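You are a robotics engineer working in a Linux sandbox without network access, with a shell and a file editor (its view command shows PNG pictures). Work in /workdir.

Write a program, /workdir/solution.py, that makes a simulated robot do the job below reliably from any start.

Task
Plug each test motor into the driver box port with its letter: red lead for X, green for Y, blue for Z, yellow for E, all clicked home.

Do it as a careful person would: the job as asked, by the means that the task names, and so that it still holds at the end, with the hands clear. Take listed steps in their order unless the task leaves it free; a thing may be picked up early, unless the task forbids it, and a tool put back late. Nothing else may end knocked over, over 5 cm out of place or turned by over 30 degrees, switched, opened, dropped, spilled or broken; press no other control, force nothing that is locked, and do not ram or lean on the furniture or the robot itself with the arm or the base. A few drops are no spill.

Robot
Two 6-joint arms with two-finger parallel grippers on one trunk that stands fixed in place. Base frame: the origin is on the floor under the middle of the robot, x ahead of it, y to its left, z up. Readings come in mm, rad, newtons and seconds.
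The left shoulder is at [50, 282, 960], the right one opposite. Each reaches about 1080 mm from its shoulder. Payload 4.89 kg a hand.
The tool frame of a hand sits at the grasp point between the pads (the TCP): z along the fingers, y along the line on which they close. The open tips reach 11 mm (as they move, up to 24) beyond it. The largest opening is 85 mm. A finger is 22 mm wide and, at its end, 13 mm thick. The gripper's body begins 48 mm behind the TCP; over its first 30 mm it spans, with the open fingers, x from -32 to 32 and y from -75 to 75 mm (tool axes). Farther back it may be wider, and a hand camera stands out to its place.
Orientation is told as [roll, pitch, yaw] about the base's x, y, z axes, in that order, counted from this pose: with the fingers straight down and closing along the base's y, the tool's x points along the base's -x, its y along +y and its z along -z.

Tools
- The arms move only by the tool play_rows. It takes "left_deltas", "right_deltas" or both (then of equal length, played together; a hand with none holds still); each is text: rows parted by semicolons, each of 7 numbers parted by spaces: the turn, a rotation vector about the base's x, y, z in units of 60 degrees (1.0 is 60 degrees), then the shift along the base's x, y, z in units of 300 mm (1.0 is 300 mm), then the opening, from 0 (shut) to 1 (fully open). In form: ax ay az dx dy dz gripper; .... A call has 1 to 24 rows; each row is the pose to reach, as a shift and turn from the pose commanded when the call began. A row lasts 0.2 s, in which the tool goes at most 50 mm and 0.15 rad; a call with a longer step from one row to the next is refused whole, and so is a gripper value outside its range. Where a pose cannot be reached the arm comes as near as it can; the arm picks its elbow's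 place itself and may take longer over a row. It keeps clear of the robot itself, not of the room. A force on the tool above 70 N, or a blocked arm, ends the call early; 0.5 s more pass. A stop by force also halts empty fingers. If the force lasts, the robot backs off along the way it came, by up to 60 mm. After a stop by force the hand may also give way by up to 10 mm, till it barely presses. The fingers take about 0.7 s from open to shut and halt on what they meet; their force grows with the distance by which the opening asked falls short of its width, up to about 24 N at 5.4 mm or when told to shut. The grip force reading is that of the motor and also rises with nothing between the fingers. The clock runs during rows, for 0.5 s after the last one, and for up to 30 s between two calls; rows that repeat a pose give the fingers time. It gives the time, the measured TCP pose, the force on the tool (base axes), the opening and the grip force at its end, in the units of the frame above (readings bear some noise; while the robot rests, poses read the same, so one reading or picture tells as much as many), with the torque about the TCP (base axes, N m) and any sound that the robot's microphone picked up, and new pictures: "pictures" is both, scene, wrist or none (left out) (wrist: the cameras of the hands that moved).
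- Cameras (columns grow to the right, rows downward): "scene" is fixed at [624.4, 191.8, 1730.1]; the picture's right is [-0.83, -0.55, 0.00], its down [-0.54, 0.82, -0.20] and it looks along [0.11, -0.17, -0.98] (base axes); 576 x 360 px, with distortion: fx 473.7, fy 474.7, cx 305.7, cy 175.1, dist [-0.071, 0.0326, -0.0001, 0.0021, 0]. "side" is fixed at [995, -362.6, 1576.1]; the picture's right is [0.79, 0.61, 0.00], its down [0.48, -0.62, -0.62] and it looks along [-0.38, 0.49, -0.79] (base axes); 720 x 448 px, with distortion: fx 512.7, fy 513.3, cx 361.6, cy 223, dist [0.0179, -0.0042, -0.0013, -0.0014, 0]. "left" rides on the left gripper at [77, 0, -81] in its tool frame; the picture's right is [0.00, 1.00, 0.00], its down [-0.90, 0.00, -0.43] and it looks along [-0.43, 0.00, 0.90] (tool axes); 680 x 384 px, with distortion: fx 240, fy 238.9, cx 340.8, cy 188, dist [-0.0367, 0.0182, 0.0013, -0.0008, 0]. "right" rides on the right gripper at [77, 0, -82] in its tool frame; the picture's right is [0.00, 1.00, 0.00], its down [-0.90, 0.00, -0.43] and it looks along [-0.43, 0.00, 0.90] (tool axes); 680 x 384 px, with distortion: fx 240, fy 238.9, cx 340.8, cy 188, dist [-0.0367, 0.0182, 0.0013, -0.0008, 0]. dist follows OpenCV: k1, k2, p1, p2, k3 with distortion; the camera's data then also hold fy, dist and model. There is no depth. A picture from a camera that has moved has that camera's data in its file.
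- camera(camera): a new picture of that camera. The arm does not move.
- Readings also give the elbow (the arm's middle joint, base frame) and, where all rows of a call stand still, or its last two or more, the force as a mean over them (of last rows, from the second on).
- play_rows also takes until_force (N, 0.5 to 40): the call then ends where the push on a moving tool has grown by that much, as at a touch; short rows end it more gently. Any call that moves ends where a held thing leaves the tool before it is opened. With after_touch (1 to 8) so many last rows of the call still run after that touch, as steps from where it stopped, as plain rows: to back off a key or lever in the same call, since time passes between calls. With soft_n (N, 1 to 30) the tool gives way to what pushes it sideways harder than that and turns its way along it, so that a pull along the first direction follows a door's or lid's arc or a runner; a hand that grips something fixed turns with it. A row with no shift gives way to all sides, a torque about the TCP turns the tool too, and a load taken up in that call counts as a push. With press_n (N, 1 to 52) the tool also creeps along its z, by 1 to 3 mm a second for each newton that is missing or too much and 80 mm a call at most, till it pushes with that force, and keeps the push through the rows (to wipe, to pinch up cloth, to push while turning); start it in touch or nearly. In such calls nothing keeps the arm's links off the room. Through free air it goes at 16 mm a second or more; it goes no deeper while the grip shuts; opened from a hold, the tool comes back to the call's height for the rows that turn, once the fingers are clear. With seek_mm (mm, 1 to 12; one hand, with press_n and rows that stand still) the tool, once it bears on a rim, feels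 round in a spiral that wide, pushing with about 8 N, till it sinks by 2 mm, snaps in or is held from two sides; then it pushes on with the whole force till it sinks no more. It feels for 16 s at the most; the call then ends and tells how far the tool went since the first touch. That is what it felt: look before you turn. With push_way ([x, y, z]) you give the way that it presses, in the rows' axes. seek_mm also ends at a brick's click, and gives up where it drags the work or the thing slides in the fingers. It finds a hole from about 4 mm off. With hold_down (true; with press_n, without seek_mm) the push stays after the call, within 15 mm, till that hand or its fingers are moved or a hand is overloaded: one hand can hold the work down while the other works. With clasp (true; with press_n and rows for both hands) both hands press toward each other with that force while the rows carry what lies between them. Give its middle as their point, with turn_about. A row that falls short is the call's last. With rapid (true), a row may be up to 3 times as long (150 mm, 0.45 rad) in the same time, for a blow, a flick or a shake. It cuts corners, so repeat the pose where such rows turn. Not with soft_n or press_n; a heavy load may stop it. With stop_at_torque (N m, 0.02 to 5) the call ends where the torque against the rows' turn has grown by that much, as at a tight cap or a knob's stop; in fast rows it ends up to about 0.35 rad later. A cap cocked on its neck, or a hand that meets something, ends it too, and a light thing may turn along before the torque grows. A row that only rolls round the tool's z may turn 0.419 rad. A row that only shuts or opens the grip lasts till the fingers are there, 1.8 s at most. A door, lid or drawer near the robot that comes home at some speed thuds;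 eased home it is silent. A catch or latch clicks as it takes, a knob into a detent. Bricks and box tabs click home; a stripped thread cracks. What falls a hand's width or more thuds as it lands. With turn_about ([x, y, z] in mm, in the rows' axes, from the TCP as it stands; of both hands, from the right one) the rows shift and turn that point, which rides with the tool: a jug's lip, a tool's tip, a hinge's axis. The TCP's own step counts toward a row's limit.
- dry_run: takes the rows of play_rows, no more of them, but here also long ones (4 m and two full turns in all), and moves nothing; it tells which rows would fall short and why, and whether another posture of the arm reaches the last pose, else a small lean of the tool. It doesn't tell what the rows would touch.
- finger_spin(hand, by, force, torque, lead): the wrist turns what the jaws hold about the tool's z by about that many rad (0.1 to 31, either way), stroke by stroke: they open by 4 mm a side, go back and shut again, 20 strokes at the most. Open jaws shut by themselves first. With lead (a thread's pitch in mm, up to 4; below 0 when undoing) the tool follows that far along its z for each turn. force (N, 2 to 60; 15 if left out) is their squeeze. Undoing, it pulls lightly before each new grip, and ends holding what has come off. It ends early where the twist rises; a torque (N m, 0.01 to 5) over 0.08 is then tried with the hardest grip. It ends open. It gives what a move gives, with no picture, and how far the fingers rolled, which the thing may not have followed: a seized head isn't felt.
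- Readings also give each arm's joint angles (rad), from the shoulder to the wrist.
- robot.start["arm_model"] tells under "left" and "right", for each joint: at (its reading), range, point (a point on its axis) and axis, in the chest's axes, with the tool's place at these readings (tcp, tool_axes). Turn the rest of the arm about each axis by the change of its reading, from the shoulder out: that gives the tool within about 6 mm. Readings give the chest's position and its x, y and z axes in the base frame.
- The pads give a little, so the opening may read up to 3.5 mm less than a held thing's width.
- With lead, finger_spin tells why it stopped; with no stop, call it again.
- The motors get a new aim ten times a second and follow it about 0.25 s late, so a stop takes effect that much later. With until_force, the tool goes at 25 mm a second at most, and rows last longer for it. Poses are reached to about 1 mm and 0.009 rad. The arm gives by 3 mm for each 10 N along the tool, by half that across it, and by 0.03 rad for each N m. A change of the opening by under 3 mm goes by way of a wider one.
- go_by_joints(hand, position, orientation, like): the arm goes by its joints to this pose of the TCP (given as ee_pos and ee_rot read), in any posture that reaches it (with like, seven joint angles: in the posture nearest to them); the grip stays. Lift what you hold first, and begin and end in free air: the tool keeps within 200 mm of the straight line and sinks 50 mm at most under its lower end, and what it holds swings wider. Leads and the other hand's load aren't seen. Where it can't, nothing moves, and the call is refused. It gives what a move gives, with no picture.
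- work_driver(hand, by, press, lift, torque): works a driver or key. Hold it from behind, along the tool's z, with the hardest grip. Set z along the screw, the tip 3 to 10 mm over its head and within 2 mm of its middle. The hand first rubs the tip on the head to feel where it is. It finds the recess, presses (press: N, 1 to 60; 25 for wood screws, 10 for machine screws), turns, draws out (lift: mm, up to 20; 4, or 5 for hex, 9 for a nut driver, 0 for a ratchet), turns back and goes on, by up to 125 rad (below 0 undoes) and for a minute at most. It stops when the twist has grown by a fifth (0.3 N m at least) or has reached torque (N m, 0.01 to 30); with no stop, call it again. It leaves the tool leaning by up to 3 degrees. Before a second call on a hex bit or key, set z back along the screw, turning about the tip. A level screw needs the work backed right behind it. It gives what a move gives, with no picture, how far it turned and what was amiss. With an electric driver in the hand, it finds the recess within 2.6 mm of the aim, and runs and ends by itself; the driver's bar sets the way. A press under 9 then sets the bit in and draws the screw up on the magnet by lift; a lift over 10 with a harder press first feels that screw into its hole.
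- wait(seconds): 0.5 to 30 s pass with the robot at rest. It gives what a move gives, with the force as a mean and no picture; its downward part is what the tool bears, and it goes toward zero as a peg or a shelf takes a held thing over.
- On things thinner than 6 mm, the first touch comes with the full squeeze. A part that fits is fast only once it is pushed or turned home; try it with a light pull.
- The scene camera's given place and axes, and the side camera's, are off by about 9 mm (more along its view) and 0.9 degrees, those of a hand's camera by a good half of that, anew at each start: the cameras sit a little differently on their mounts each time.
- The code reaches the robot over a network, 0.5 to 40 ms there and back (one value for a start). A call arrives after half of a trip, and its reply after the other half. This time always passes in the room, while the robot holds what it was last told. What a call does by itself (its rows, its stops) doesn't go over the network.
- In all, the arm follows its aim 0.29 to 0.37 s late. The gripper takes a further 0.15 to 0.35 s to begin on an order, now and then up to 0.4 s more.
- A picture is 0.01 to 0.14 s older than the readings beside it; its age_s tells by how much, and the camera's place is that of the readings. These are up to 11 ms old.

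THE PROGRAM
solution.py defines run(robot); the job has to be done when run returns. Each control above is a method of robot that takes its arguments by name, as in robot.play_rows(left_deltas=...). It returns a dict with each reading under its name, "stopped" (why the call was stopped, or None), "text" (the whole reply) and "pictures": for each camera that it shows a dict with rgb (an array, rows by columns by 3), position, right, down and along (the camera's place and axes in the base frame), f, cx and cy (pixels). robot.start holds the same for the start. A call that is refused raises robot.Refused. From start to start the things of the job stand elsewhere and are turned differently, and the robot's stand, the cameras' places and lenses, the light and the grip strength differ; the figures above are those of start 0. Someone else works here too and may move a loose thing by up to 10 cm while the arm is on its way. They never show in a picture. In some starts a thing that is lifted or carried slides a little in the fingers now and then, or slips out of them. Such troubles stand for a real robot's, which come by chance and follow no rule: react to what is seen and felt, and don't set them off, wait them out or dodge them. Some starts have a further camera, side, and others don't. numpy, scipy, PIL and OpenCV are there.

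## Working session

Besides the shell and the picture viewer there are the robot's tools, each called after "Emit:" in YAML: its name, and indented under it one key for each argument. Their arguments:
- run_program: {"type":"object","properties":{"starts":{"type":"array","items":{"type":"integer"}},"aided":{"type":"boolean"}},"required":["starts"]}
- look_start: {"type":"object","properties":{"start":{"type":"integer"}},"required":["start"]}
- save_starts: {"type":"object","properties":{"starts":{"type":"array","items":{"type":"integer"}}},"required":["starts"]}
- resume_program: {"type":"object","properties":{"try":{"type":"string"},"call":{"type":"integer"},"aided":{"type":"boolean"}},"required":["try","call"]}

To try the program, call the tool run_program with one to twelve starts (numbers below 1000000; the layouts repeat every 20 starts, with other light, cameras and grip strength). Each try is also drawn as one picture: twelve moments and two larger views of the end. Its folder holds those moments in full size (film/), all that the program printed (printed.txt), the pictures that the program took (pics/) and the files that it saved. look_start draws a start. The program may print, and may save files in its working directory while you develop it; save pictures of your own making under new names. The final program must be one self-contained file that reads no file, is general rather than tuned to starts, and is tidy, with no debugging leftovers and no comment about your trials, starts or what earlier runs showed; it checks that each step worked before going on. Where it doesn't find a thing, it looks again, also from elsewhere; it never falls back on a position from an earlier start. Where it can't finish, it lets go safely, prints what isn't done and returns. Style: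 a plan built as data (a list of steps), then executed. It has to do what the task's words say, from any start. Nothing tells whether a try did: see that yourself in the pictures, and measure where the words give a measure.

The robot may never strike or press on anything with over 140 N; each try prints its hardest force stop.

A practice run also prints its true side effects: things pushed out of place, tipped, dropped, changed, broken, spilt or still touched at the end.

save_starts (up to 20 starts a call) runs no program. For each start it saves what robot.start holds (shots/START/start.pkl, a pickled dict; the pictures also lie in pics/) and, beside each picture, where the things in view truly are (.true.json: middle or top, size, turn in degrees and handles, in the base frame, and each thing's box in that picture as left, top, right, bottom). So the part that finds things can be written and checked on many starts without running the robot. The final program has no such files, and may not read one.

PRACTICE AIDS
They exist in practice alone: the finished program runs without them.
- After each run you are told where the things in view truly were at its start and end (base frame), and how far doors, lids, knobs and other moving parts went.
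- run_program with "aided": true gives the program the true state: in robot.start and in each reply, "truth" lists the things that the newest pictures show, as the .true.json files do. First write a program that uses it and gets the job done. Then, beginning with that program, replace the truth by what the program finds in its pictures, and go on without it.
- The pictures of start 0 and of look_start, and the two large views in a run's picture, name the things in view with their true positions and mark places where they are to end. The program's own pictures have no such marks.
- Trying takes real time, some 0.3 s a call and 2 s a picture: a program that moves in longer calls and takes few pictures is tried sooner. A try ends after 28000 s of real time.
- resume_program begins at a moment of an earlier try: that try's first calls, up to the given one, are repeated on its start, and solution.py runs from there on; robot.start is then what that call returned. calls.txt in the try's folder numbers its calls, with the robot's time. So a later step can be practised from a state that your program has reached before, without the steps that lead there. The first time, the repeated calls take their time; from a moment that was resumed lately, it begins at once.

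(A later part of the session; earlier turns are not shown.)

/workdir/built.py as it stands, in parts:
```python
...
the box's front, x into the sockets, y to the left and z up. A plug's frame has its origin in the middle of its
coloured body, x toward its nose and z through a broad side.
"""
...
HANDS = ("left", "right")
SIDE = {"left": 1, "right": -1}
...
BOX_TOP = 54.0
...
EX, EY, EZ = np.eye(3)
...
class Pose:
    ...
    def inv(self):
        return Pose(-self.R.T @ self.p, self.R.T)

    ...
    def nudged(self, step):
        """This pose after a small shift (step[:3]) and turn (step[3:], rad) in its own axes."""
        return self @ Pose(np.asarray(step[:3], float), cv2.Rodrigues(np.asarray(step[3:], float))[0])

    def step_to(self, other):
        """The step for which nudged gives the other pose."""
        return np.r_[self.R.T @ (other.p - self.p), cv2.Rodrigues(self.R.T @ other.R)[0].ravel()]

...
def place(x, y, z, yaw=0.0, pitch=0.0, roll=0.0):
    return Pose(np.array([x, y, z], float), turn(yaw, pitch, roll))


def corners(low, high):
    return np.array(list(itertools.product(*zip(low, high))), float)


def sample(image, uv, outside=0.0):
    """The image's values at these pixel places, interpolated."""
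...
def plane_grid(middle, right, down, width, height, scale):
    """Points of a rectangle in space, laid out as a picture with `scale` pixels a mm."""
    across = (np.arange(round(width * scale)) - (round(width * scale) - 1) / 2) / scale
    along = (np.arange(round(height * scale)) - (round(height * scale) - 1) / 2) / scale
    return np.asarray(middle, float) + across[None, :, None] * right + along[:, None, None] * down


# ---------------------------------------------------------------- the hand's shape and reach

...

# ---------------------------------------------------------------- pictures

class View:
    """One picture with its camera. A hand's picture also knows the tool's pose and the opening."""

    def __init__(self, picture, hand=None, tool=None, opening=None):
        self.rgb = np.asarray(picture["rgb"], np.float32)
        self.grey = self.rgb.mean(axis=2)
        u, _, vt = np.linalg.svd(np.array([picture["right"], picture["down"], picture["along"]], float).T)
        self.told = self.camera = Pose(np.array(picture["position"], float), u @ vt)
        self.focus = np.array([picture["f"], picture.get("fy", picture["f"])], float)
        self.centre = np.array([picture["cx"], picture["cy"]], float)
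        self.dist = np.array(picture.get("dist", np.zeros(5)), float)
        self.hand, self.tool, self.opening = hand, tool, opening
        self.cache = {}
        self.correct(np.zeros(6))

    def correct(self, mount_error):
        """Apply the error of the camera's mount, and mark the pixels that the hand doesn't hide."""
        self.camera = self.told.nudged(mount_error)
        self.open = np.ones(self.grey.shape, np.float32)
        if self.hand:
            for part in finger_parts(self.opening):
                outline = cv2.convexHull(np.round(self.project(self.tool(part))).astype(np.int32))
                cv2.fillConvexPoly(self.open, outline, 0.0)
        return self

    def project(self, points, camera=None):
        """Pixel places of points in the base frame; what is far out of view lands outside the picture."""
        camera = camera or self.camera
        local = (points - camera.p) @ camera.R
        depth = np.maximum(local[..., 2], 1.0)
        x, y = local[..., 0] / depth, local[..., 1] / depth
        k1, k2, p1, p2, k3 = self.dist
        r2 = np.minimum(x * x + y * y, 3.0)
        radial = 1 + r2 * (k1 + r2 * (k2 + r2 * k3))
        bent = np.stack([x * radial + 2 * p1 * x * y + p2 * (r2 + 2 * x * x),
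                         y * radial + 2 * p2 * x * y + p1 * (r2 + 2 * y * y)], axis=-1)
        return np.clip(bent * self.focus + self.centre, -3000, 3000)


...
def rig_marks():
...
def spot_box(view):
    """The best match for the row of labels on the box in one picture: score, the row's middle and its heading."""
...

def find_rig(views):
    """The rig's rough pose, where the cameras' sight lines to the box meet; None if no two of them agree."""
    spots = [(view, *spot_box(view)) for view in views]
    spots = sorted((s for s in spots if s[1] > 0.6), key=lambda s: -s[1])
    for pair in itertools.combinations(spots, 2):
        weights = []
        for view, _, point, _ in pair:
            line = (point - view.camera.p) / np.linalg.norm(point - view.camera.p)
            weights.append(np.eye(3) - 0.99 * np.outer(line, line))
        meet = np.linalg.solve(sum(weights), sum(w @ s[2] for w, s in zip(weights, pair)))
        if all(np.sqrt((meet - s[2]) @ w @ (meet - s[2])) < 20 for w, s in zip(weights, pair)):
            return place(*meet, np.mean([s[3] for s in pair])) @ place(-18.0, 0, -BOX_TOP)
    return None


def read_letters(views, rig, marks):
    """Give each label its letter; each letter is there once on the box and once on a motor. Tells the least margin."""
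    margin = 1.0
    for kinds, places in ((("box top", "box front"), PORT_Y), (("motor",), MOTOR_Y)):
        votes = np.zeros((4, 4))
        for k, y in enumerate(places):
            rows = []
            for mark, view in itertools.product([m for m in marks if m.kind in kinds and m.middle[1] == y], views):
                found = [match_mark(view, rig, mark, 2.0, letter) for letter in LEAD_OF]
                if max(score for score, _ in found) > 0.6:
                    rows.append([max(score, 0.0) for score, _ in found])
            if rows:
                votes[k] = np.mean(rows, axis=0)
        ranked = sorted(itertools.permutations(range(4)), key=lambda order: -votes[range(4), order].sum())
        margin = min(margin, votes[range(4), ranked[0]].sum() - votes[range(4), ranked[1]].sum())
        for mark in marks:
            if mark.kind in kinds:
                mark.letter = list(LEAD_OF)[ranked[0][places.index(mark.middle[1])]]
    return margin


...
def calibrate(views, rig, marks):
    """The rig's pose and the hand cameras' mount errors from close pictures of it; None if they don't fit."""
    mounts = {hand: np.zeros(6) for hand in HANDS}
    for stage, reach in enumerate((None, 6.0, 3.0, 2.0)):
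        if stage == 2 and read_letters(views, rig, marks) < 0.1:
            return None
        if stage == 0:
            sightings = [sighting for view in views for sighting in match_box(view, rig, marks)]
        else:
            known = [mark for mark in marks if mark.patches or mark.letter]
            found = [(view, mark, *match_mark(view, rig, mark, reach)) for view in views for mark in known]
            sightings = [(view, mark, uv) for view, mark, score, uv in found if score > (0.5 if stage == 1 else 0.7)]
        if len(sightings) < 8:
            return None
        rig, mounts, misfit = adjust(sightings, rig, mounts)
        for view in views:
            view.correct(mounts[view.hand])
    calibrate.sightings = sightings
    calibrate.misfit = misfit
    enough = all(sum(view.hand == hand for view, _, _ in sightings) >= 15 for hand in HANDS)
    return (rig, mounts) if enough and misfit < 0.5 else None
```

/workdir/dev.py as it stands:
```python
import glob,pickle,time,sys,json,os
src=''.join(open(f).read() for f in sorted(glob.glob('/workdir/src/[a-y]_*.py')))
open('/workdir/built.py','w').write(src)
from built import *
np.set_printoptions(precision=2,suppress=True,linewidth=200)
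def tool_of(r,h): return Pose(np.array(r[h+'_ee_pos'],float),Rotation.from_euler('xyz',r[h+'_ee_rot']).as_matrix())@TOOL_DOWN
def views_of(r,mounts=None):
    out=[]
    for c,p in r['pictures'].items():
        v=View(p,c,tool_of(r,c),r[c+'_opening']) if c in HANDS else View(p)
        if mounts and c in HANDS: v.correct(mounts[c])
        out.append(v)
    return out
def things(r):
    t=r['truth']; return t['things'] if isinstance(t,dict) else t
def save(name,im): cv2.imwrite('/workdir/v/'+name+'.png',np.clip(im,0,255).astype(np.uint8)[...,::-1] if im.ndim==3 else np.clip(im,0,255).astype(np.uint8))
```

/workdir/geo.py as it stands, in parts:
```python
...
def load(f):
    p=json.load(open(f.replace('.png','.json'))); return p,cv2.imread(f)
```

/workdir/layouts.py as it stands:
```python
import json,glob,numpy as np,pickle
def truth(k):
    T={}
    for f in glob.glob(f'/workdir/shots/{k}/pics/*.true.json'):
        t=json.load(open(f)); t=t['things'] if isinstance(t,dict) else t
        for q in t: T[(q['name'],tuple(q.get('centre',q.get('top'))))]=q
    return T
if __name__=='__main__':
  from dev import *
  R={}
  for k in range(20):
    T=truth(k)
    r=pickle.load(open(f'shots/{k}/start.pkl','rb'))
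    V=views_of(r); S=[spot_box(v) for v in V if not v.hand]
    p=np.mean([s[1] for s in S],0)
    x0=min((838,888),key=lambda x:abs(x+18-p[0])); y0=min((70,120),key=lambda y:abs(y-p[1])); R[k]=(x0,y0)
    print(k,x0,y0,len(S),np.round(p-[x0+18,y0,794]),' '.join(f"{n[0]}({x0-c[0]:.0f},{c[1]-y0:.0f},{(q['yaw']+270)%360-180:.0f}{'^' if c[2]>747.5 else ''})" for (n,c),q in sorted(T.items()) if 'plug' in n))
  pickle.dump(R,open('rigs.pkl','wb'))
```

View /workdir/v/inhand.png

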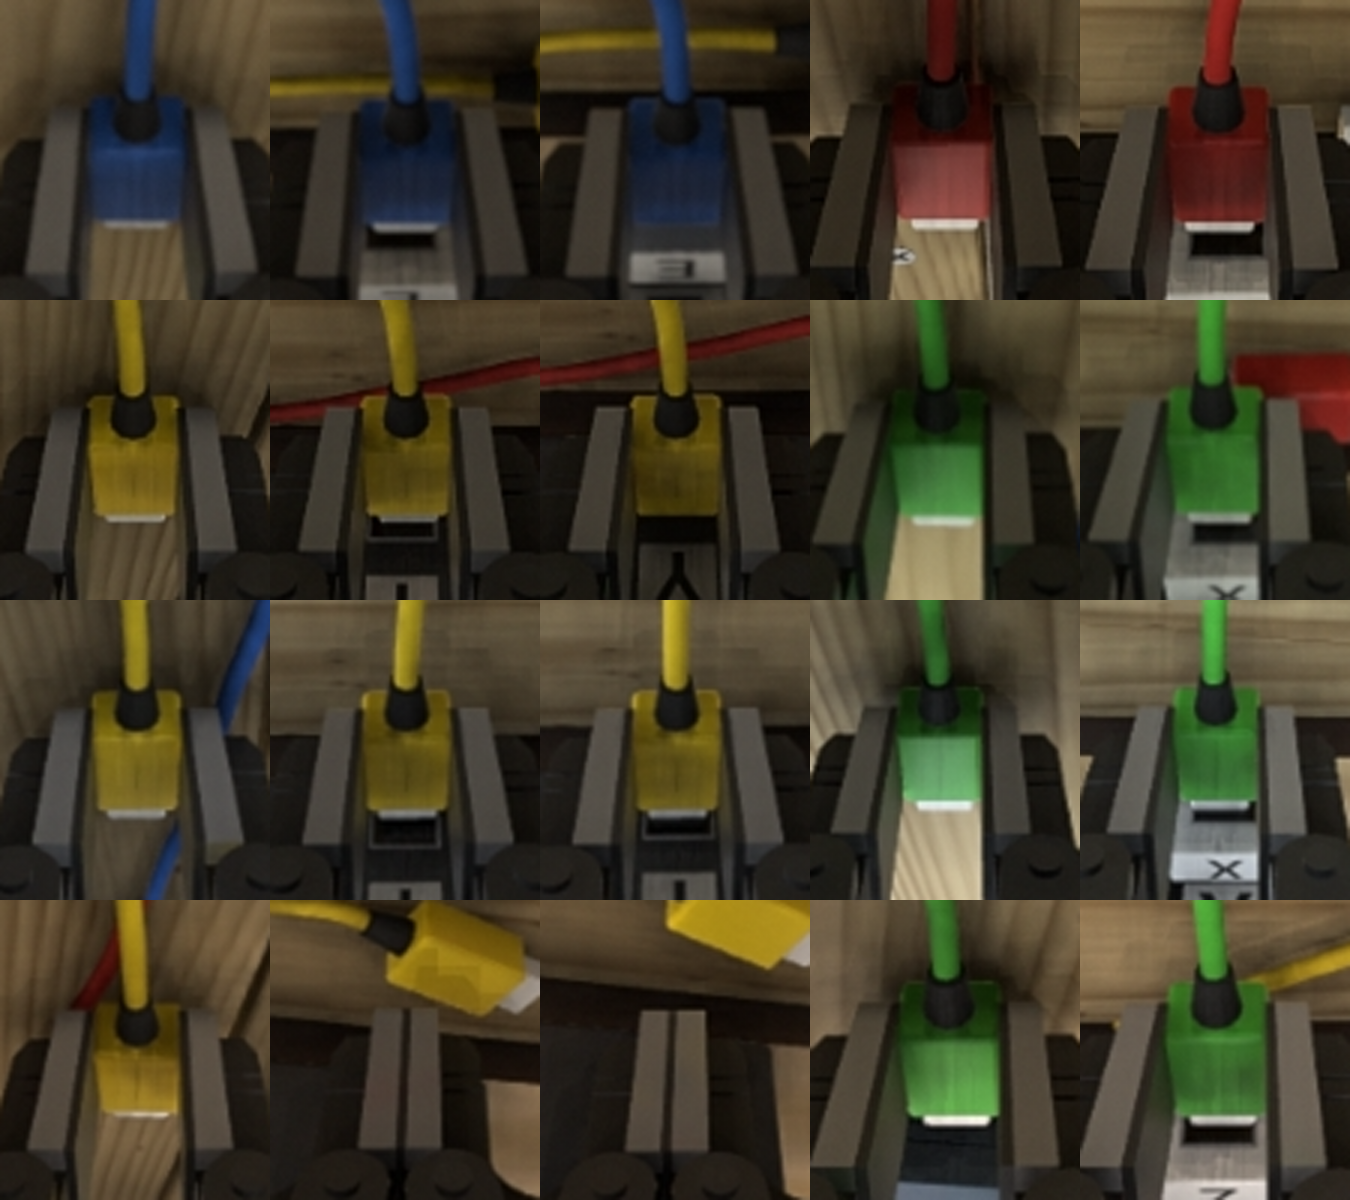

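```bash
cd /workdir; cut -c1-420 runs/006_start24/log.txt | sed -n 8,45p; tail -42 solution.py
```

```text
 10.4 r [837.3, -41.6, 849.8] [0.1, -10.0, -39.8] F [-0.08, -0.29, -0.25] o 85.0 0.0  []
 12.7 l [685.4, 420.8, 988.9] [0.1, 0.1, -0.1] F [-0.74, 0.55, 0.31] o 85.0 0.0  []
 12.7 r [691.7, -180.0, 991.8] [-0.1, -0.2, 0.1] F [-0.42, -0.48, 0.28] o 85.0 0.0  []
 15.9 l [819.3, 311.0, 916.9] [-0.3, -20.2, 86.2] F [0.01, -0.08, 0.02] o 28.4 0.0  []
 17.6 l [819.0, 313.0, 823.0] [-0.2, -20.2, 86.1] F [0.39, -0.1, -0.33] o 28.4 0.0  []
      r[799.0, 250.0, 746.0]-2.0,90 r[783.0, -129.0, 746.0]178.0,90 g[750.0, 366.0, 746.0]-7.0,90 g[703.0, -11.0, 746.0]173.0,90 b[827.0, 424.0, 746.0]-12.0,90 b[747.0, 53.0, 746.0]168.0,90 y[819.0, 326.0, 746.0]-4.0,90 y[821.0, -54.0, 746.0]-179.0,90
 18.8 l [820.1, 312.8, 785.3] [-0.3, -20.2, 86.1] F [0.62, -0.08, -0.31] o 28.4 0.0  []
      r[799.0, 250.0, 746.0]-2.0,90 r[783.0, -129.0, 746.0]178.0,90 g[750.0, 366.0, 746.0]-7.0,90 g[703.0, -11.0, 746.0]173.0,90 b[827.0, 424.0, 746.0]-12.0,90 b[747.0, 53.0, 746.0]168.0,90 y[819.0, 326.0, 746.0]-4.0,90 y[821.0, -54.0, 746.0]-179.0,90
 20.4 l [820.1, 312.2, 769.1] [-0.2, -20.2, 86.1] F [-0.04, -0.5, 2.26] o 28.4 0.0  []
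 21.6 l [819.6, 312.1, 769.4] [0.0, -20.2, 86.1] F [-1.83, -0.15, 3.28] o 16.0 23.8  []
      r[799.0, 250.0, 746.0]-3.0,90 r[783.0, -129.0, 746.0]178.0,90 g[750.0, 366.0, 746.0]-7.0,90 g[703.0, -11.0, 746.0]173.0,90 b[827.0, 426.0, 746.0]-10.0,90 b[747.0, 53.0, 746.0]168.0,90 y[821.0, 326.0, 746.0]-4.0,90 y[821.0, -54.0, 746.0]-179.0,90
 23.0 l [818.9, 311.2, 818.0] [-0.2, -20.2, 86.1] F [-0.43, 0.07, 0.11] o 16.0 24.3  []
 26.2 l [758.0, 138.9, 816.8] [-0.3, -20.0, 0.1] F [0.09, -0.11, 0.41] o 16.0 23.9  []
 27.6 l [843.7, 141.2, 791.9] [-0.3, -20.0, 0.1] F [1.27, 0.16, -0.27] o 16.0 23.8  []
      r[799.0, 250.0, 746.0]-2.0,90 r[783.0, -129.0, 746.0]178.0,90 g[750.0, 366.0, 746.0]-7.0,90 g[703.0, -11.0, 746.0]173.0,90 b[827.0, 424.0, 746.0]-10.0,90 b[746.0, 53.0, 746.0]156.0,90 y[858.0, 141.0, 768.0]-90.0,90 y[841.0, -110.0, 746.0]-175.0,90
 29.2 l [854.7, 139.6, 785.4] [-0.3, -20.0, 0.1] F [0.07, 0.18, 0.2] o 16.0 23.7  []
      r[799.0, 250.0, 746.0]-2.0,90 r[783.0, -129.0, 746.0]178.0,90 g[750.0, 366.0, 746.0]-7.0,90 g[703.0, -11.0, 746.0]173.0,90 b[827.0, 424.0, 746.0]-10.0,90 b[745.0, 54.0, 746.0]157.0,90 y[869.0, 139.0, 762.0]-90.0,90 y[847.0, -116.0, 746.0]-166.0,90
 31.1 l [858.2, 138.8, 786.1] [-0.3, -19.5, 0.1] F [-2.5, -0.3, 0.1] o 16.0 23.8 stopped in row 7 (left hand): the force  []
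      r[799.0, 250.0, 746.0]-2.0,90 r[783.0, -129.0, 746.0]178.0,90 g[750.0, 366.0, 746.0]-7.0,90 g[703.0, -11.0, 746.0]173.0,90 b[826.0, 424.0, 746.0]-10.0,90 b[744.0, 53.0, 746.0]161.0,90 y[872.0, 139.0, 763.0]-90.0,89 y[854.0, -127.0, 746.0]-153.0,90
rest 32.3 l [858.1, 139.1, 785.9] [0.1, -19.9, -0.2] F [-3.77, -0.73, -0.13] o 16.0 23.8  []
pull 33.5 l [856.0, 138.7, 786.1] [0.2, -20.1, -0.1] F [-0.15, 0.14, 0.03] o 16.0 24.0  []
 35.3 l [855.9, 138.7, 786.1] [0.2, -20.1, -0.1] F [0.02, -0.06, -0.1] o 24.1 0.1  []
 36.7 l [834.5, 138.7, 843.6] [0.2, -20.1, -0.1] F [-0.1, 0.26, 0.16] o 24.1 0.1  []
 39.1 l [779.6, 418.9, 961.0] [0.1, -0.6, -0.3] F [-0.61, 0.53, 0.29] o 85.2 0.0  []
      r[799.0, 250.0, 746.0]-2.0,90 r[783.0, -129.0, 746.0]178.0,90 g[750.0, 366.0, 746.0]-7.0,90 g[703.0, -11.0, 746.0]173.0,90 b[826.0, 424.0, 746.0]-10.0,90 b[744.0, 53.0, 746.0]161.0,90 y[871.0, 141.0, 746.0]-96.0,89 y[855.0, -128.0, 746.0]-152.0,90
 42.8 r [708.5, 4.2, 919.1] [0.0, -20.4, -96.9] F [-0.1, -0.13, 0.13] o 27.7 0.1  []
 44.4 r [707.5, 5.4, 823.6] [0.0, -20.3, -96.8] F [0.37, -0.12, -0.4] o 27.7 0.2  []
      r[799.0, 250.0, 746.0]-2.0,90 r[783.0, -129.0, 746.0]178.0,90 g[750.0, 366.0, 746.0]-7.0,90 g[703.0, -11.0, 746.0]173.0,90 b[826.0, 424.0, 746.0]-10.0,90 b[744.0, 53.0, 746.0]161.0,90 y[871.0, 141.0, 746.0]-96.0,89 y[855.0, -128.0, 746.0]-152.0,90
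 45.6 r [707.3, 3.5, 785.8] [0.0, -20.3, -96.8] F [0.25, 0.03, -0.83] o 27.7 0.1  []
      r[799.0, 250.0, 746.0]-2.0,90 r[783.0, -129.0, 746.0]178.0,90 g[750.0, 366.0, 746.0]-7.0,90 g[703.0, -11.0, 746.0]173.0,90 b[826.0, 424.0, 746.0]-10.0,90 b[744.0, 53.0, 746.0]161.0,90 y[871.0, 141.0, 746.0]-96.0,89 y[855.0, -128.0, 746.0]-152.0,90
 47.2 r [708.5, 3.2, 769.6] [0.0, -20.3, -96.8] F [0.03, 0.21, -0.02] o 27.7 0.0  []
 48.6 r [709.6, 2.8, 769.8] [0.1, -20.4, -96.8] F [0.04, 0.08, 0.47] o 16.2 23.4  []
      r[799.0, 250.0, 746.0]-2.0,90 r[783.0, -129.0, 746.0]178.0,90 g[750.0, 366.0, 746.0]-7.0,90 g[708.0, -11.0, 746.0]174.0,90 b[826.0, 424.0, 746.0]-10.0,90 b[744.0, 53.0, 746.0]161.0,90 y[871.0, 141.0, 746.0]-96.0,89 y[855.0, -128.0, 746.0]-152.0,90
 50.0 r [708.2, 2.1, 818.1] [0.0, -20.4, -96.8] F [0.14, -0.31, -0.17] o 16.2 24.2  []
 53.6 r [762.4, -29.8, 819.4] [-0.1, -20.4, 0.0] F [-0.16, 0.18, -0.05] o 16.2 24.3  []
 55.0 r [849.5, -31.0, 795.1] [-0.1, -20.4, 0.0] F [0.82, 0.34, -0.2] o 16.2 23.6  []
      r[799.0, 250.0, 746.0]-2.0,90 r[783.0, -129.0, 746.0]178.0,90 g[723.0, 261.0, 746.0]-5.0,90 g[864.0, -31.0, 771.0]-90.0,90 b[826.0, 424.0, 746.0]-10.0,90 b[749.0, 51.0, 746.0]173.0,90 y[871.0, 142.0, 746.0]-96.0,89 y[855.0, -128.0, 746.0]-152.0,90
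 56.6 r [857.8, -31.3, 787.7] [-0.1, -20.4, 0.0] F [-0.21, 0.25, -0.34] o 16.2 24.3  []
        rows[h+'_deltas']=';'.join(' '.join('%.5f'%v for v in np.r_[w*k/n/np.radians(60),d*k/n/300,g/85]) for k in list(range(1,n+1))+[n,n])
    x.r=x.robot.play_rows(**rows,pictures=pic)
    for h in poses: x.show(h)
def things(r):
    t=r['truth']; return t['things'] if isinstance(t,dict) else t
def run(robot):
    x=X(robot); rec=[]
    rib=[t for t in things(robot.start) if t['name']=='flank rib'][0]['centre']
    o=np.array([rib[0]+151,rib[1]+373,740.])
    def keep(tag):
        r=dict(x.r); r['tag']=tag; r['rig']=o; rec.append(r)
    for u,v,z,lean,yaw in [(105,120,220,0,0),(45,130,70,25,0),(40,140,110,10,-50),(50,160,110,10,40)]:
        both(x,{h:(o+[-u,s*v,z],[0,-lean,s*yaw]) for h,s in(('left',1),('right',-1))}); keep('cal')
    both(x,{h:(o+[-200,s*300,250],[0,0,0]) for h,s in(('left',1),('right',-1))},pic='none')
    P=[t for t in things(rec[0]) if 'plug' in t['name'] and t['centre'][0]<o[0]-55]
    rng=np.random.default_rng(int(robot.start['left_ee_pos'][0]*10))
    for h,s in (('left',1),('right',-1)):
        P=[t for t in things(x.r if 'truth' in x.r and h=='right' else rec[0]) if 'plug' in t['name'] and t['centre'][0]<o[0]-55 and s*np.sin(np.radians(t['yaw']+90))>0.7]
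        Y=[t for t in P if t['name'][0]=='y']
        t=Y[0] if Y and h=='left' else P[rng.integers(len(P))]
        head=(t['yaw']+90+180)%360-180; L=20
        p=tcp_for(t['centre'],head,L,back=6)
        x.go(h,p+[0,0,150],[0,-L,head],g=28)
        x.go(h,p+[0,0,55],pic='wrist'); keep('hover')
        x.go(h,p+[0,0,18],pic='wrist'); keep('hover2')
        x.go(h,p,step=8)
        x.go(h,g=0,hold=0,pic='wrist'); keep('grip')
        x.go(h,d=[0,0,50])
        v=rng.choice([57,19,150] if s>0 else [-57,-150,-225])
        q=tcp_for(o+[-16,v,25],0,L,back=6)
        x.go(h,q+[-100,0,30],[0,-L,0])
        x.go(h,q+[-14,0,8],pic='wrist'); keep('near')
        x.go(h,q+[-4,0,0],pic='wrist',step=5); keep('near2')
        x.go(h,d=[20,0,0],step=2,hold=0,until_force=15,pic='wrist'); keep('seated')
        x.go(h,d=[0,0,0],tag='rest')
        F=x.r[h+'_mean force'][0]
        x.go(h,d=[F/2.7-1,0,0],tag='pull')
        x.go(h,g=24,hold=3)
        x.go(h,d=[-20,0,60])
        x.go(h,o+[-105,s*300,220],[0,0,0],g=85,pic='wrist'); keep('after')
    both(x,{h:(o+[-105,s*120,220],[0,0,0]) for h,s in(('left',1),('right',-1))}); keep('survey')
    pickle.dump(rec,open('rec.pkl','wb'))
```

```bash
cd /workdir; cat > t6.py <<'E'
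from dev import *
from layouts import truth
R=pickle.load(open('rigs.pkl','rb'))
def chroma(rgb):
    l=np.log(rgb+10); return np.stack([l[...,0]-l[...,1],l[...,2]-l[...,1]],-1)
out={}
im=np.full((700,700,3),255,np.uint8)
col={'r':(255,0,0),'g':(0,160,0),'b':(0,0,255),'y':(200,180,0),'w':(120,120,120)}
for k in range(20):
    r=pickle.load(open(f'shots/{k}/start.pkl','rb'))
    for c,v in zip(r['pictures'],views_of(r)):
        g=plane_grid([R[k][0]-120,R[k][1],740],-EY,-EX,600,200,0.5); uv=v.project(g)
        ok=sample(v.open,uv)>0.9
        if ok.sum()<3000: continue
        ch=chroma(sample(v.rgb,uv)[ok]); w=np.median(ch,0)
        out.setdefault('wood',[]).append(w); out.setdefault('woodlum',[]).append(np.median(sample(v.rgb,uv)[ok],0)[:2])
        for p in (ch-w)[::60]: cv2.circle(im,(int(350+p[0]*200),int(350+p[1]*200)),0,col['w'],-1)
        t=json.load(open(f'shots/{k}/pics/000_{c}.true.json')); t=t['things'] if isinstance(t,dict) else t
        for q in t:
            if 'plug' in q['name']:
                b=[x for kk,x in q.items() if 'box' in kk][0]
                px=v.rgb[int((b[1]+b[3])/2),int((b[0]+b[2])/2)]
                if v.hand and v.open[int((b[1]+b[3])/2),int((b[0]+b[2])/2)]<1: continue
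                p=chroma(px)-w; out.setdefault(q['name'][0],[]).append(p)
                cv2.circle(im,(int(350+p[0]*200),int(350+p[1]*200)),3 if v.hand else 1,col[q['name'][0]],-1)
for k,x in out.items(): print(k,len(x),np.percentile(x,[1,10,50,90,99],axis=0).T.tolist().__repr__()[:0],np.percentile(x,[1,10,50,90,99],axis=0).T.ravel())
save('chroma',im)
E
python t6.py
```

```text
Traceback (most recent call last):
  File "/workdir/t6.py", line 21, in <module>
    b=[x for kk,x in q.items() if 'box' in kk][0]
      ~~~~~~~~~~~~~~~~~~~~~~~~~~~~~~~~~~~~~~~~^^^
IndexError: list index out of range
```

View /workdir/v/chroma.png

```text
The path /workdir/v/chroma.png does not exist. Please provide a valid path.
```

```bash
cd /workdir; python -c "
import json;t=json.load(open('shots/0/pics/000_scene.true.json'));t=t['things'] if isinstance(t,dict) else t;print([q for q in t if 'plug' in q['name']][0])"
```

```text
{'name': 'red plug', 'centre': [826.0, 324.0, 746.0], 'size': [16.0, 12.0, 32.0], 'yaw': -15.0, 'tilt': 90, 'foot_top_z': [740.0, 752.0], 'box': [185, 259, 204, 275]}
```

```bash
cd /workdir; sed -i "s/if 'plug' in q\['name'\]:/if 'plug' in q['name'] and 'box' in q:/" t6.py; python t6.py
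```

```text
Traceback (most recent call last):
  File "/workdir/t6.py", line 22, in <module>
    px=v.rgb[int((b[1]+b[3])/2),int((b[0]+b[2])/2)]
       ~~~~~^^^^^^^^^^^^^^^^^^^^^^^^^^^^^^^^^^^^^^^
IndexError: index 681 is out of bounds for axis 1 with size 680
```

View /workdir/v/chroma.png

```text
The path /workdir/v/chroma.png does not exist. Please provide a valid path.
```

```bash
cd /workdir; sed -i "s/                px=v.rgb/                if min(b[:2])<1 or b[2]>v.rgb.shape[1]-2 or b[3]>v.rgb.shape[0]-2: continue\n                px=v.rgb/" t6.py; python t6.py
```

```text
wood 80  [ 0.03  0.07  0.13  0.17  0.2  -0.37 -0.34 -0.3  -0.25 -0.22]
woodlum 80  [ 99.95 112.7  134.68 158.34 186.05  88.73 100.16 118.61 140.97 161.55]
r 155  [0.74 0.82 0.91 0.99 1.07 0.16 0.2  0.23 0.25 0.27]
g 157  [-0.92 -0.84 -0.8  -0.73 -0.68 -0.8  -0.62 -0.57 -0.46 -0.4 ]
b 155  [-0.7  -0.66 -0.58 -0.51 -0.43  0.7   0.77  0.83  0.86  0.89]
y 159  [-0.09 -0.04 -0.01 -0.    0.02 -1.42 -1.03 -0.92 -0.73 -0.47]
```

View /workdir/v/chroma.png

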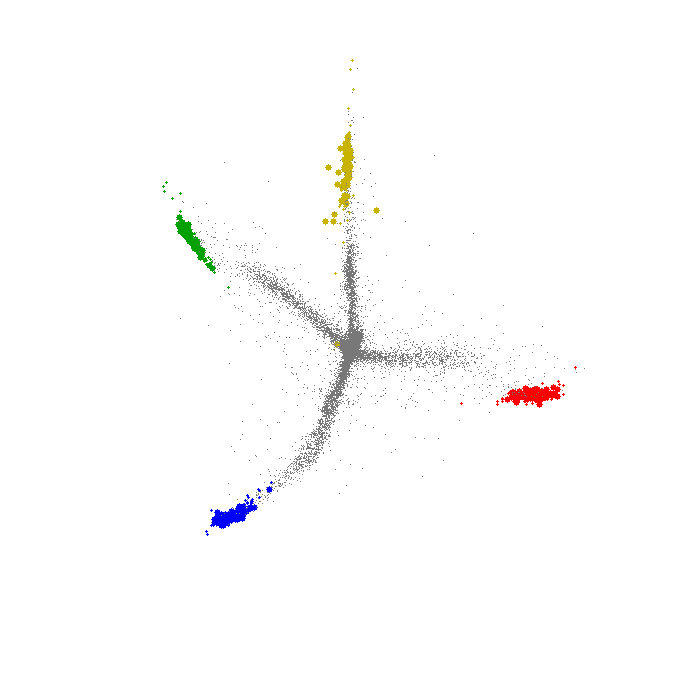

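```bash
cd /workdir; python - <<'E'
import pickle
r=pickle.load(open('shots/0/start.pkl','rb'))
print(r.keys())
for h in('left','right'):
    m=r['arm_model'][h]
    for k,v in m.items():
        if k=='joints':
            for j in v: print('  ',j)
        else: print(k,v)
print({k:v for k,v in r['pictures']['left'].items() if k!='rgb'})
rec=pickle.load(open('runs/006_start24/rec.pkl','rb'))
for q in rec[3:10]: print(q['tag'],q['left_ee_pos'],q['left_ee_rot'],q['left_joint angles'])
print(rec[9]['text'])
E
```

```text
dict_keys(['stopped', 'text', 'time_s', 'left_ee_pos', 'left_ee_rot', 'left_force', 'left_ft_torque', 'left_opening', 'left_grip_force', 'left_joint angles', 'left_elbow', 'right_ee_pos', 'right_ee_rot', 'right_force', 'right_ft_torque', 'right_opening', 'right_grip_force', 'right_joint angles', 'right_elbow', 'chest position', 'chest axes', 'pictures', 'arm_model'])
at [0.07156, 0.12008, 0.0, 1.5399, 1.66033, 1.57045, 0.07138]
range [[-2.96706, 2.96706], [-1.65806, 1.95477], [0.0, 0.0], [0.03491, 2.86234], [-1.15192, 4.76475], [-2.96706, 2.96706], [-3.05433, 3.05433]]
point [[60.0, 420.0, 0.0], [50.1, 282.4, 0.0], [50.1, 282.4, 0.0], [110.3, 409.4, 421.9], [499.8, 381.5, 387.0], [490.7, 254.8, 387.0], [590.5, 247.6, 287.0]]
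axis [[0.0, 0.0, -1.0], [0.0714, 0.9974, 0.0], [0.0, 0.0, 0.0], [0.0714, 0.9974, 0.0], [-0.0714, -0.9974, 0.0], [0.9974, -0.0714, 0.0003], [-0.0003, 0.0003, 1.0]]
slides [False, False, False, False, False, False, False]
tcp [590.5, 247.6, 145.0]
tool_axes [[-1.0, 0.0002, -0.0003], [0.0002, 1.0, -0.0003], [0.0003, -0.0003, -1.0]]
at [0.07592, 0.23771, 0.0, 1.49243, 1.73014, 1.5708, 0.07627]
range [[-2.96706, 2.96706], [-1.65806, 1.95477], [0.0, 0.0], [0.03491, 2.86234], [-1.15192, 4.76475], [-2.96706, 2.96706], [-3.05433, 3.05433]]
point [[60.0, -420.0, 0.0], [49.5, -282.4, 0.0], [49.5, -282.4, 0.0], [159.2, -405.4, 413.1], [545.2, -376.1, 350.9], [535.5, -249.4, 350.9], [635.2, -241.9, 250.9]]
axis [[0.0, 0.0, 1.0], [-0.0758, 0.9971, 0.0], [0.0, 0.0, 0.0], [-0.0758, 0.9971, 0.0], [0.0758, -0.9971, 0.0], [-0.9971, -0.0758, 0.0], [0.0, -0.0001, -1.0]]
slides [False, False, False, False, False, False, False]
tcp [635.2, -241.9, 108.8]
tool_axes [[-1.0, 0.0004, 0.0], [0.0004, 1.0, -0.0001], [0.0, -0.0001, -1.0]]
{'position': array([ 514.2,  247.6, 1185.9]), 'right': array([ 7.e-04,  1.e+00, -7.e-04]), 'down': array([ 9.027e-01, -3.000e-04,  4.302e-01]), 'along': array([ 0.4302, -0.001 , -0.9027]), 'f': 240.0, 'cx': 340.8, 'cy': 188.0, 'fy': 238.9, 'dist': array([-0.0367,  0.0182,  0.0013, -0.0008,  0.    ]), 'model': 'radial', 'age_s': 0.048}
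cal [838.2, 280.6, 850.7] [-0.006, -0.175, 0.695] [0.042, 0.798, 0.0, 1.251, 2.183, 1.684, 0.73]
hover [819.0, 313.0, 823.0] [-0.003, -0.353, 1.503] [0.075, 0.855, 0.0, 1.218, 2.075, 1.923, 1.576]
hover2 [820.1, 312.8, 785.3] [-0.005, -0.353, 1.503] [0.075, 0.906, 0.0, 1.23, 2.14, 1.923, 1.576]
grip [819.6, 312.1, 769.4] [0.0, -0.353, 1.503] [0.075, 0.929, 0.0, 1.23, 2.157, 1.923, 1.578]
near [843.7, 141.2, 791.9] [-0.005, -0.349, 0.002] [0.199, 0.908, 0.0, 1.311, 2.562, 1.634, 0.188]
near2 [854.7, 139.6, 785.4] [-0.005, -0.349, 0.002] [0.197, 0.939, 0.0, 1.265, 2.548, 1.634, 0.187]
seated [858.2, 138.8, 786.1] [-0.005, -0.34, 0.002] [0.197, 0.946, 0.0, 1.244, 2.525, 1.632, 0.187]
time_s: 31.1
left_ee_pos: [858.2, 138.8, 786.1]
left_ee_rot: [-0.005, -0.34, 0.002]
left_force: [-2.5, -0.3, 0.1]
left_ft_torque: [0.02, 0.05, 0.01]
left_opening: 16.0
left_grip_force: 23.8
left_joint angles: [0.197, 0.946, 0.0, 1.244, 2.525, 1.632, 0.187]
left_elbow: [399.0, 346.6, 1207.2]
right_ee_pos: [691.7, -180.0, 991.8]
right_ee_rot: [-0.002, -0.003, 0.002]
right_force: [-0.1, 0.0, 0.0]
right_ft_torque: [-0.04, 0.01, -0.02]
right_opening: 85.0
right_grip_force: 0.1
right_joint angles: [0.164, 0.45, 0.0, 1.401, 1.855, 1.573, 0.162]
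right_elbow: [243.7, -384.2, 1340.4]
left joints allow a turn about the tool's z of: [3.142, -2.793]
chest position: [-0.2, 0.1, 959.9]
chest axes: [[1.0, 0.0, 0.0], [0.0, 1.0, 0.0], [0.0, 0.0, 1.0]]
stopped in row 7 (left hand): the force on the tool changed by as much as was asked; the commanded pose now lies on the row's line, as far along as the tool got
```

```bash
cd /workdir; python - <<'E'
s=open('src/a_head.py').read()
a=s.index("# ---------------------------------------------------------------- the hand's shape and reach")
b=s.index("    def correct(self")
s=s[:a]+'''# ---------------------------------------------------------------- pictures

def finger_parts(opening):
    """The corners (hand's frame) of each finger's pad, back, knuckle and inner link."""
    gap, rise = opening / 2, 13.0 * (max(opening - 12.0, 0.0) / 73.0) ** 2
    parts = [corners((-11, gap, rise), (11, gap + 8, rise + 8)),
             corners((-11, gap, rise + 8), (11, gap + 13, rise + 41)),
             corners((-13, gap, rise + 41), (13, gap + 31, rise + 62)),
             np.vstack([corners((-17, gap, rise + 46), (17, gap + 15, rise + 46)),
                        corners((-19, 6, 116), (19, 21, 116))])]
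    return parts + [part * [1, -1, 1] for part in parts]


class View:
    """One picture with its camera, placed in `frame`. A hand's picture also knows that hand's pose and opening."""

    def __init__(self, picture, frame, hand=None, pose=None, opening=None):
        self.rgb = np.asarray(picture["rgb"], np.float32)
        self.grey = self.rgb.mean(axis=2)
        u, _, vt = np.linalg.svd(np.array([picture["right"], picture["down"], picture["along"]], float).T)
        self.told = self.camera = frame.inv() @ Pose(np.array(picture["position"], float), u @ vt)
        self.focus = np.array([picture["f"], picture.get("fy", picture["f"])], float)
        self.centre = np.array([picture["cx"], picture["cy"]], float)
        self.dist = np.array(picture.get("dist", np.zeros(5)), float)
        self.hand, self.pose, self.opening = hand, pose, opening
        self.cache = {}
        self.correct(np.zeros(6))

'''+s[b:].replace("self.tool(part)","self.pose(part)").replace("points in the base frame;","points;")
s=s.replace("coloured body, x toward its nose and z through a broad side.","coloured body, x toward its nose and z through a broad side. A hand's frame has its origin between the shut fingertips,\nx away from the camera and z toward the wrist.")
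open('src/a_head.py','w').write(s)

s=open('src/b_rig.py').read()
a=s.index("def find_rig("); b=s.index("def read_letters(")
s=s[:a]+'''def find_rig(views, lone=False):
    """The rig's rough pose, where two sight lines to the box meet or, with `lone`, from the best picture alone."""
    spots = [(view, *spot_box(view)) for view in views]
    spots = sorted((s for s in spots if s[1] > 0.6), key=lambda s: -s[1])
    from_labels = place(-18.0, 0, -BOX_TOP)
    for pair in itertools.combinations(spots, 2):
        weights = []
        for view, _, point, _ in pair:
            line = (point - view.camera.p) / np.linalg.norm(point - view.camera.p)
            weights.append(np.eye(3) - 0.99 * np.outer(line, line))
        meet = np.linalg.solve(sum(weights), sum(w @ s[2] for w, s in zip(weights, pair)))
        if all(np.sqrt((meet - s[2]) @ w @ (meet - s[2])) < 20 for w, s in zip(weights, pair)):
            return place(*meet, np.mean([s[3] for s in pair])) @ from_labels
    return place(*spots[0][2], spots[0][3]) @ from_labels if lone and spots else None


'''+s[b:]
s=s.replace("    calibrate.sightings = sightings\n    calibrate.misfit = misfit\n","")
open('src/b_rig.py','w').write(s)
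E
cat > src/e_arms.py <<'E'


# ---------------------------------------------------------------- the arms

class Arms:
    """The robot's two hands, led and read in the rig's frame once that is known."""

    TO_TCP = place(0, 0, 24.0)

    def __init__(self, robot):
        self.robot, self.reply = robot, robot.start
        self.frame = place(0, 0, 0)
        self.mounts = {hand: np.zeros(6) for hand in HANDS}
        self.grip = {hand: min(self.opening(hand), 85.0) for hand in HANDS}

    def pose(self, hand):
        tcp = Pose(np.array(self.reply[hand + "_ee_pos"], float),
                   Rotation.from_euler("xyz", self.reply[hand + "_ee_rot"]).as_matrix())
        return self.frame.inv() @ tcp @ self.TO_TCP.inv()

    def opening(self, hand):
        return self.reply[hand + "_opening"]

    def force(self, hand):
        return np.array(self.reply.get(hand + "_mean force", self.reply[hand + "_force"]), float) @ self.frame.R

    def heard(self, sound):
        return any(line.startswith("heard") and sound in line for line in self.reply["text"].splitlines())

    def views(self):
        """The pictures of the last reply."""
        return [View(picture, self.frame, name, self.pose(name), self.opening(name)).correct(self.mounts[name])
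                if name in HANDS else View(picture, self.frame) for name, picture in self.reply["pictures"].items()]

    def rows(self, hand, path, pace):
        """Rows that lead a hand from where it is read to be through these poses."""
        start = at = self.pose(hand)
        tcp, rows = start @ self.TO_TCP, []
        for goal in path:
            step = at.step_to(goal)
            angle = np.linalg.norm(step[3:])
            count = int(max(np.linalg.norm(step[:3]) / pace, angle / 0.14)) + 1
            for k in range(1, count + 1):
                aim = at.nudged(step * k / count) @ self.TO_TCP
                spin = self.frame.R @ cv2.Rodrigues(aim.R @ tcp.R.T)[0].ravel() / np.radians(60)
                rows.append(np.r_[spin, self.frame.R @ (aim.p - tcp.p) / 300, self.grip[hand] / 85])
            at = goal
        return rows

    def move(self, paths, pace=42.0, rest=1, **options):
        """One call that leads hands along their paths and then rests for some rows. Tells why it was stopped."""
        tracks = {hand: self.rows(hand, path, pace) for hand, path in paths.items()}
        count = min(max(map(len, tracks.values())) + rest, 24)
        texts = {hand + "_deltas": "; ".join(" ".join(f"{v:.5f}" for v in rows[min(k, len(rows) - 1)])
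                                             for k in range(count)) for hand, rows in tracks.items()}
        self.reply = self.robot.play_rows(**texts, **options)
        return self.reply["stopped"]

    def off_by(self, hand, goal):
        """How far a hand is from a pose, a turn counting as the shift that it gives 30 mm away."""
        return np.linalg.norm(self.pose(hand).step_to(goal) * [1, 1, 1, 30, 30, 30])

    def reach(self, goals, within, **options):
        """Bring hands to their goals through free air, making up what they fall short. Tells if they got there."""
        for _ in range(4):
            astray = {hand: [goal] for hand, goal in goals.items() if self.off_by(hand, goal) > within}
            if not astray or self.move(astray, **options):
                break
        return all(self.off_by(hand, goal) <= 2 * within for hand, goal in goals.items())

    def look(self, *hands):
        """New pictures from these hands' cameras."""
        self.move({hand: [self.pose(hand)] for hand in hands}, rest=0, pictures="wrist")
        return [view for view in self.views() if view.hand in hands]

    def set_grip(self, hand, opening, rest=3, **options):
        self.grip[hand] = opening
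        return self.move({hand: [self.pose(hand)]}, rest=rest, **options)
E
cat > dev.py <<'E'
import glob,pickle,time,sys,json,os
src=''.join(open(f).read() for f in sorted(glob.glob('/workdir/src/[a-y]_*.py')))
open('/workdir/built.py','w').write(src)
from built import *
np.set_printoptions(precision=2,suppress=True,linewidth=200)
class Fake:
    def __init__(s,r): s.start=r
def arms_of(r,rig=None,mounts=None):
    a=Arms(Fake(r))
    if rig is not None: a.frame=rig
    if mounts: a.mounts=mounts
    return a
def views_of(r,rig=None,mounts=None): return arms_of(r,rig,mounts).views()
def things(r):
    t=r['truth']; return t['things'] if isinstance(t,dict) else t
def true_plugs(r,rig):
    out=[]
    for q in things(r):
        if 'plug' in q['name']:
            out.append((q['name'].split()[0],rig.inv()@place(*q['centre'],q['yaw']+90,q['tilt']-90)@place(-4,0,0)))
    return out
def save(name,im): cv2.imwrite('/workdir/v/'+name+'.png',np.clip(im,0,255).astype(np.uint8)[...,::-1] if im.ndim==3 else np.clip(im,0,255).astype(np.uint8))
E
cat > exp_cal.py <<'E'


import pickle
def run(robot):
    arms=Arms(robot); rec=[]
    def keep(tag):
        r=dict(arms.reply); r['tag']=tag; rec.append(r)
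    rig=find_rig([v for v in arms.views() if not v.hand],lone=True)
    print('rough',rig.p.round(1),rig.heading)
    arms.grip={h:4.0 for h in HANDS}
    def both(u,y,z,lean,yaw): return {h:[rig@place(-u,SIDE[h]*y,z,SIDE[h]*yaw,-lean)] for h in HANDS}
    arms.move(both(105,120,196,0,0),rest=2,pictures='wrist'); keep('first')
    V=arms.views(); rig2=find_rig(V); print('pair',rig2 and rig2.p.round(1)); rig=rig2 or rig
    for q in [(30,125,60,25,0),(45,160,90,10,40),(10,130,115,5,-30),(105,120,196,0,0)]:
        print(arms.move(both(*q),rest=2,pictures='wrist'),end=' '); keep('cal'); V+=arms.views()
    marks=rig_marks(); out=calibrate(V,rig,marks)
    print(out and (out[0].p.round(1),round(out[0].heading,2)),[m.letter for m in marks if m.kind in('motor','box top')])
    pickle.dump(rec,open('rec.pkl','wb'))
    if out: pickle.dump((out[0].p,out[0].R,out[1]),open('cal.pkl','wb'))
E
python -c "import dev"; cat built.py exp_cal.py > solution.py
```

```text
(no output)
```

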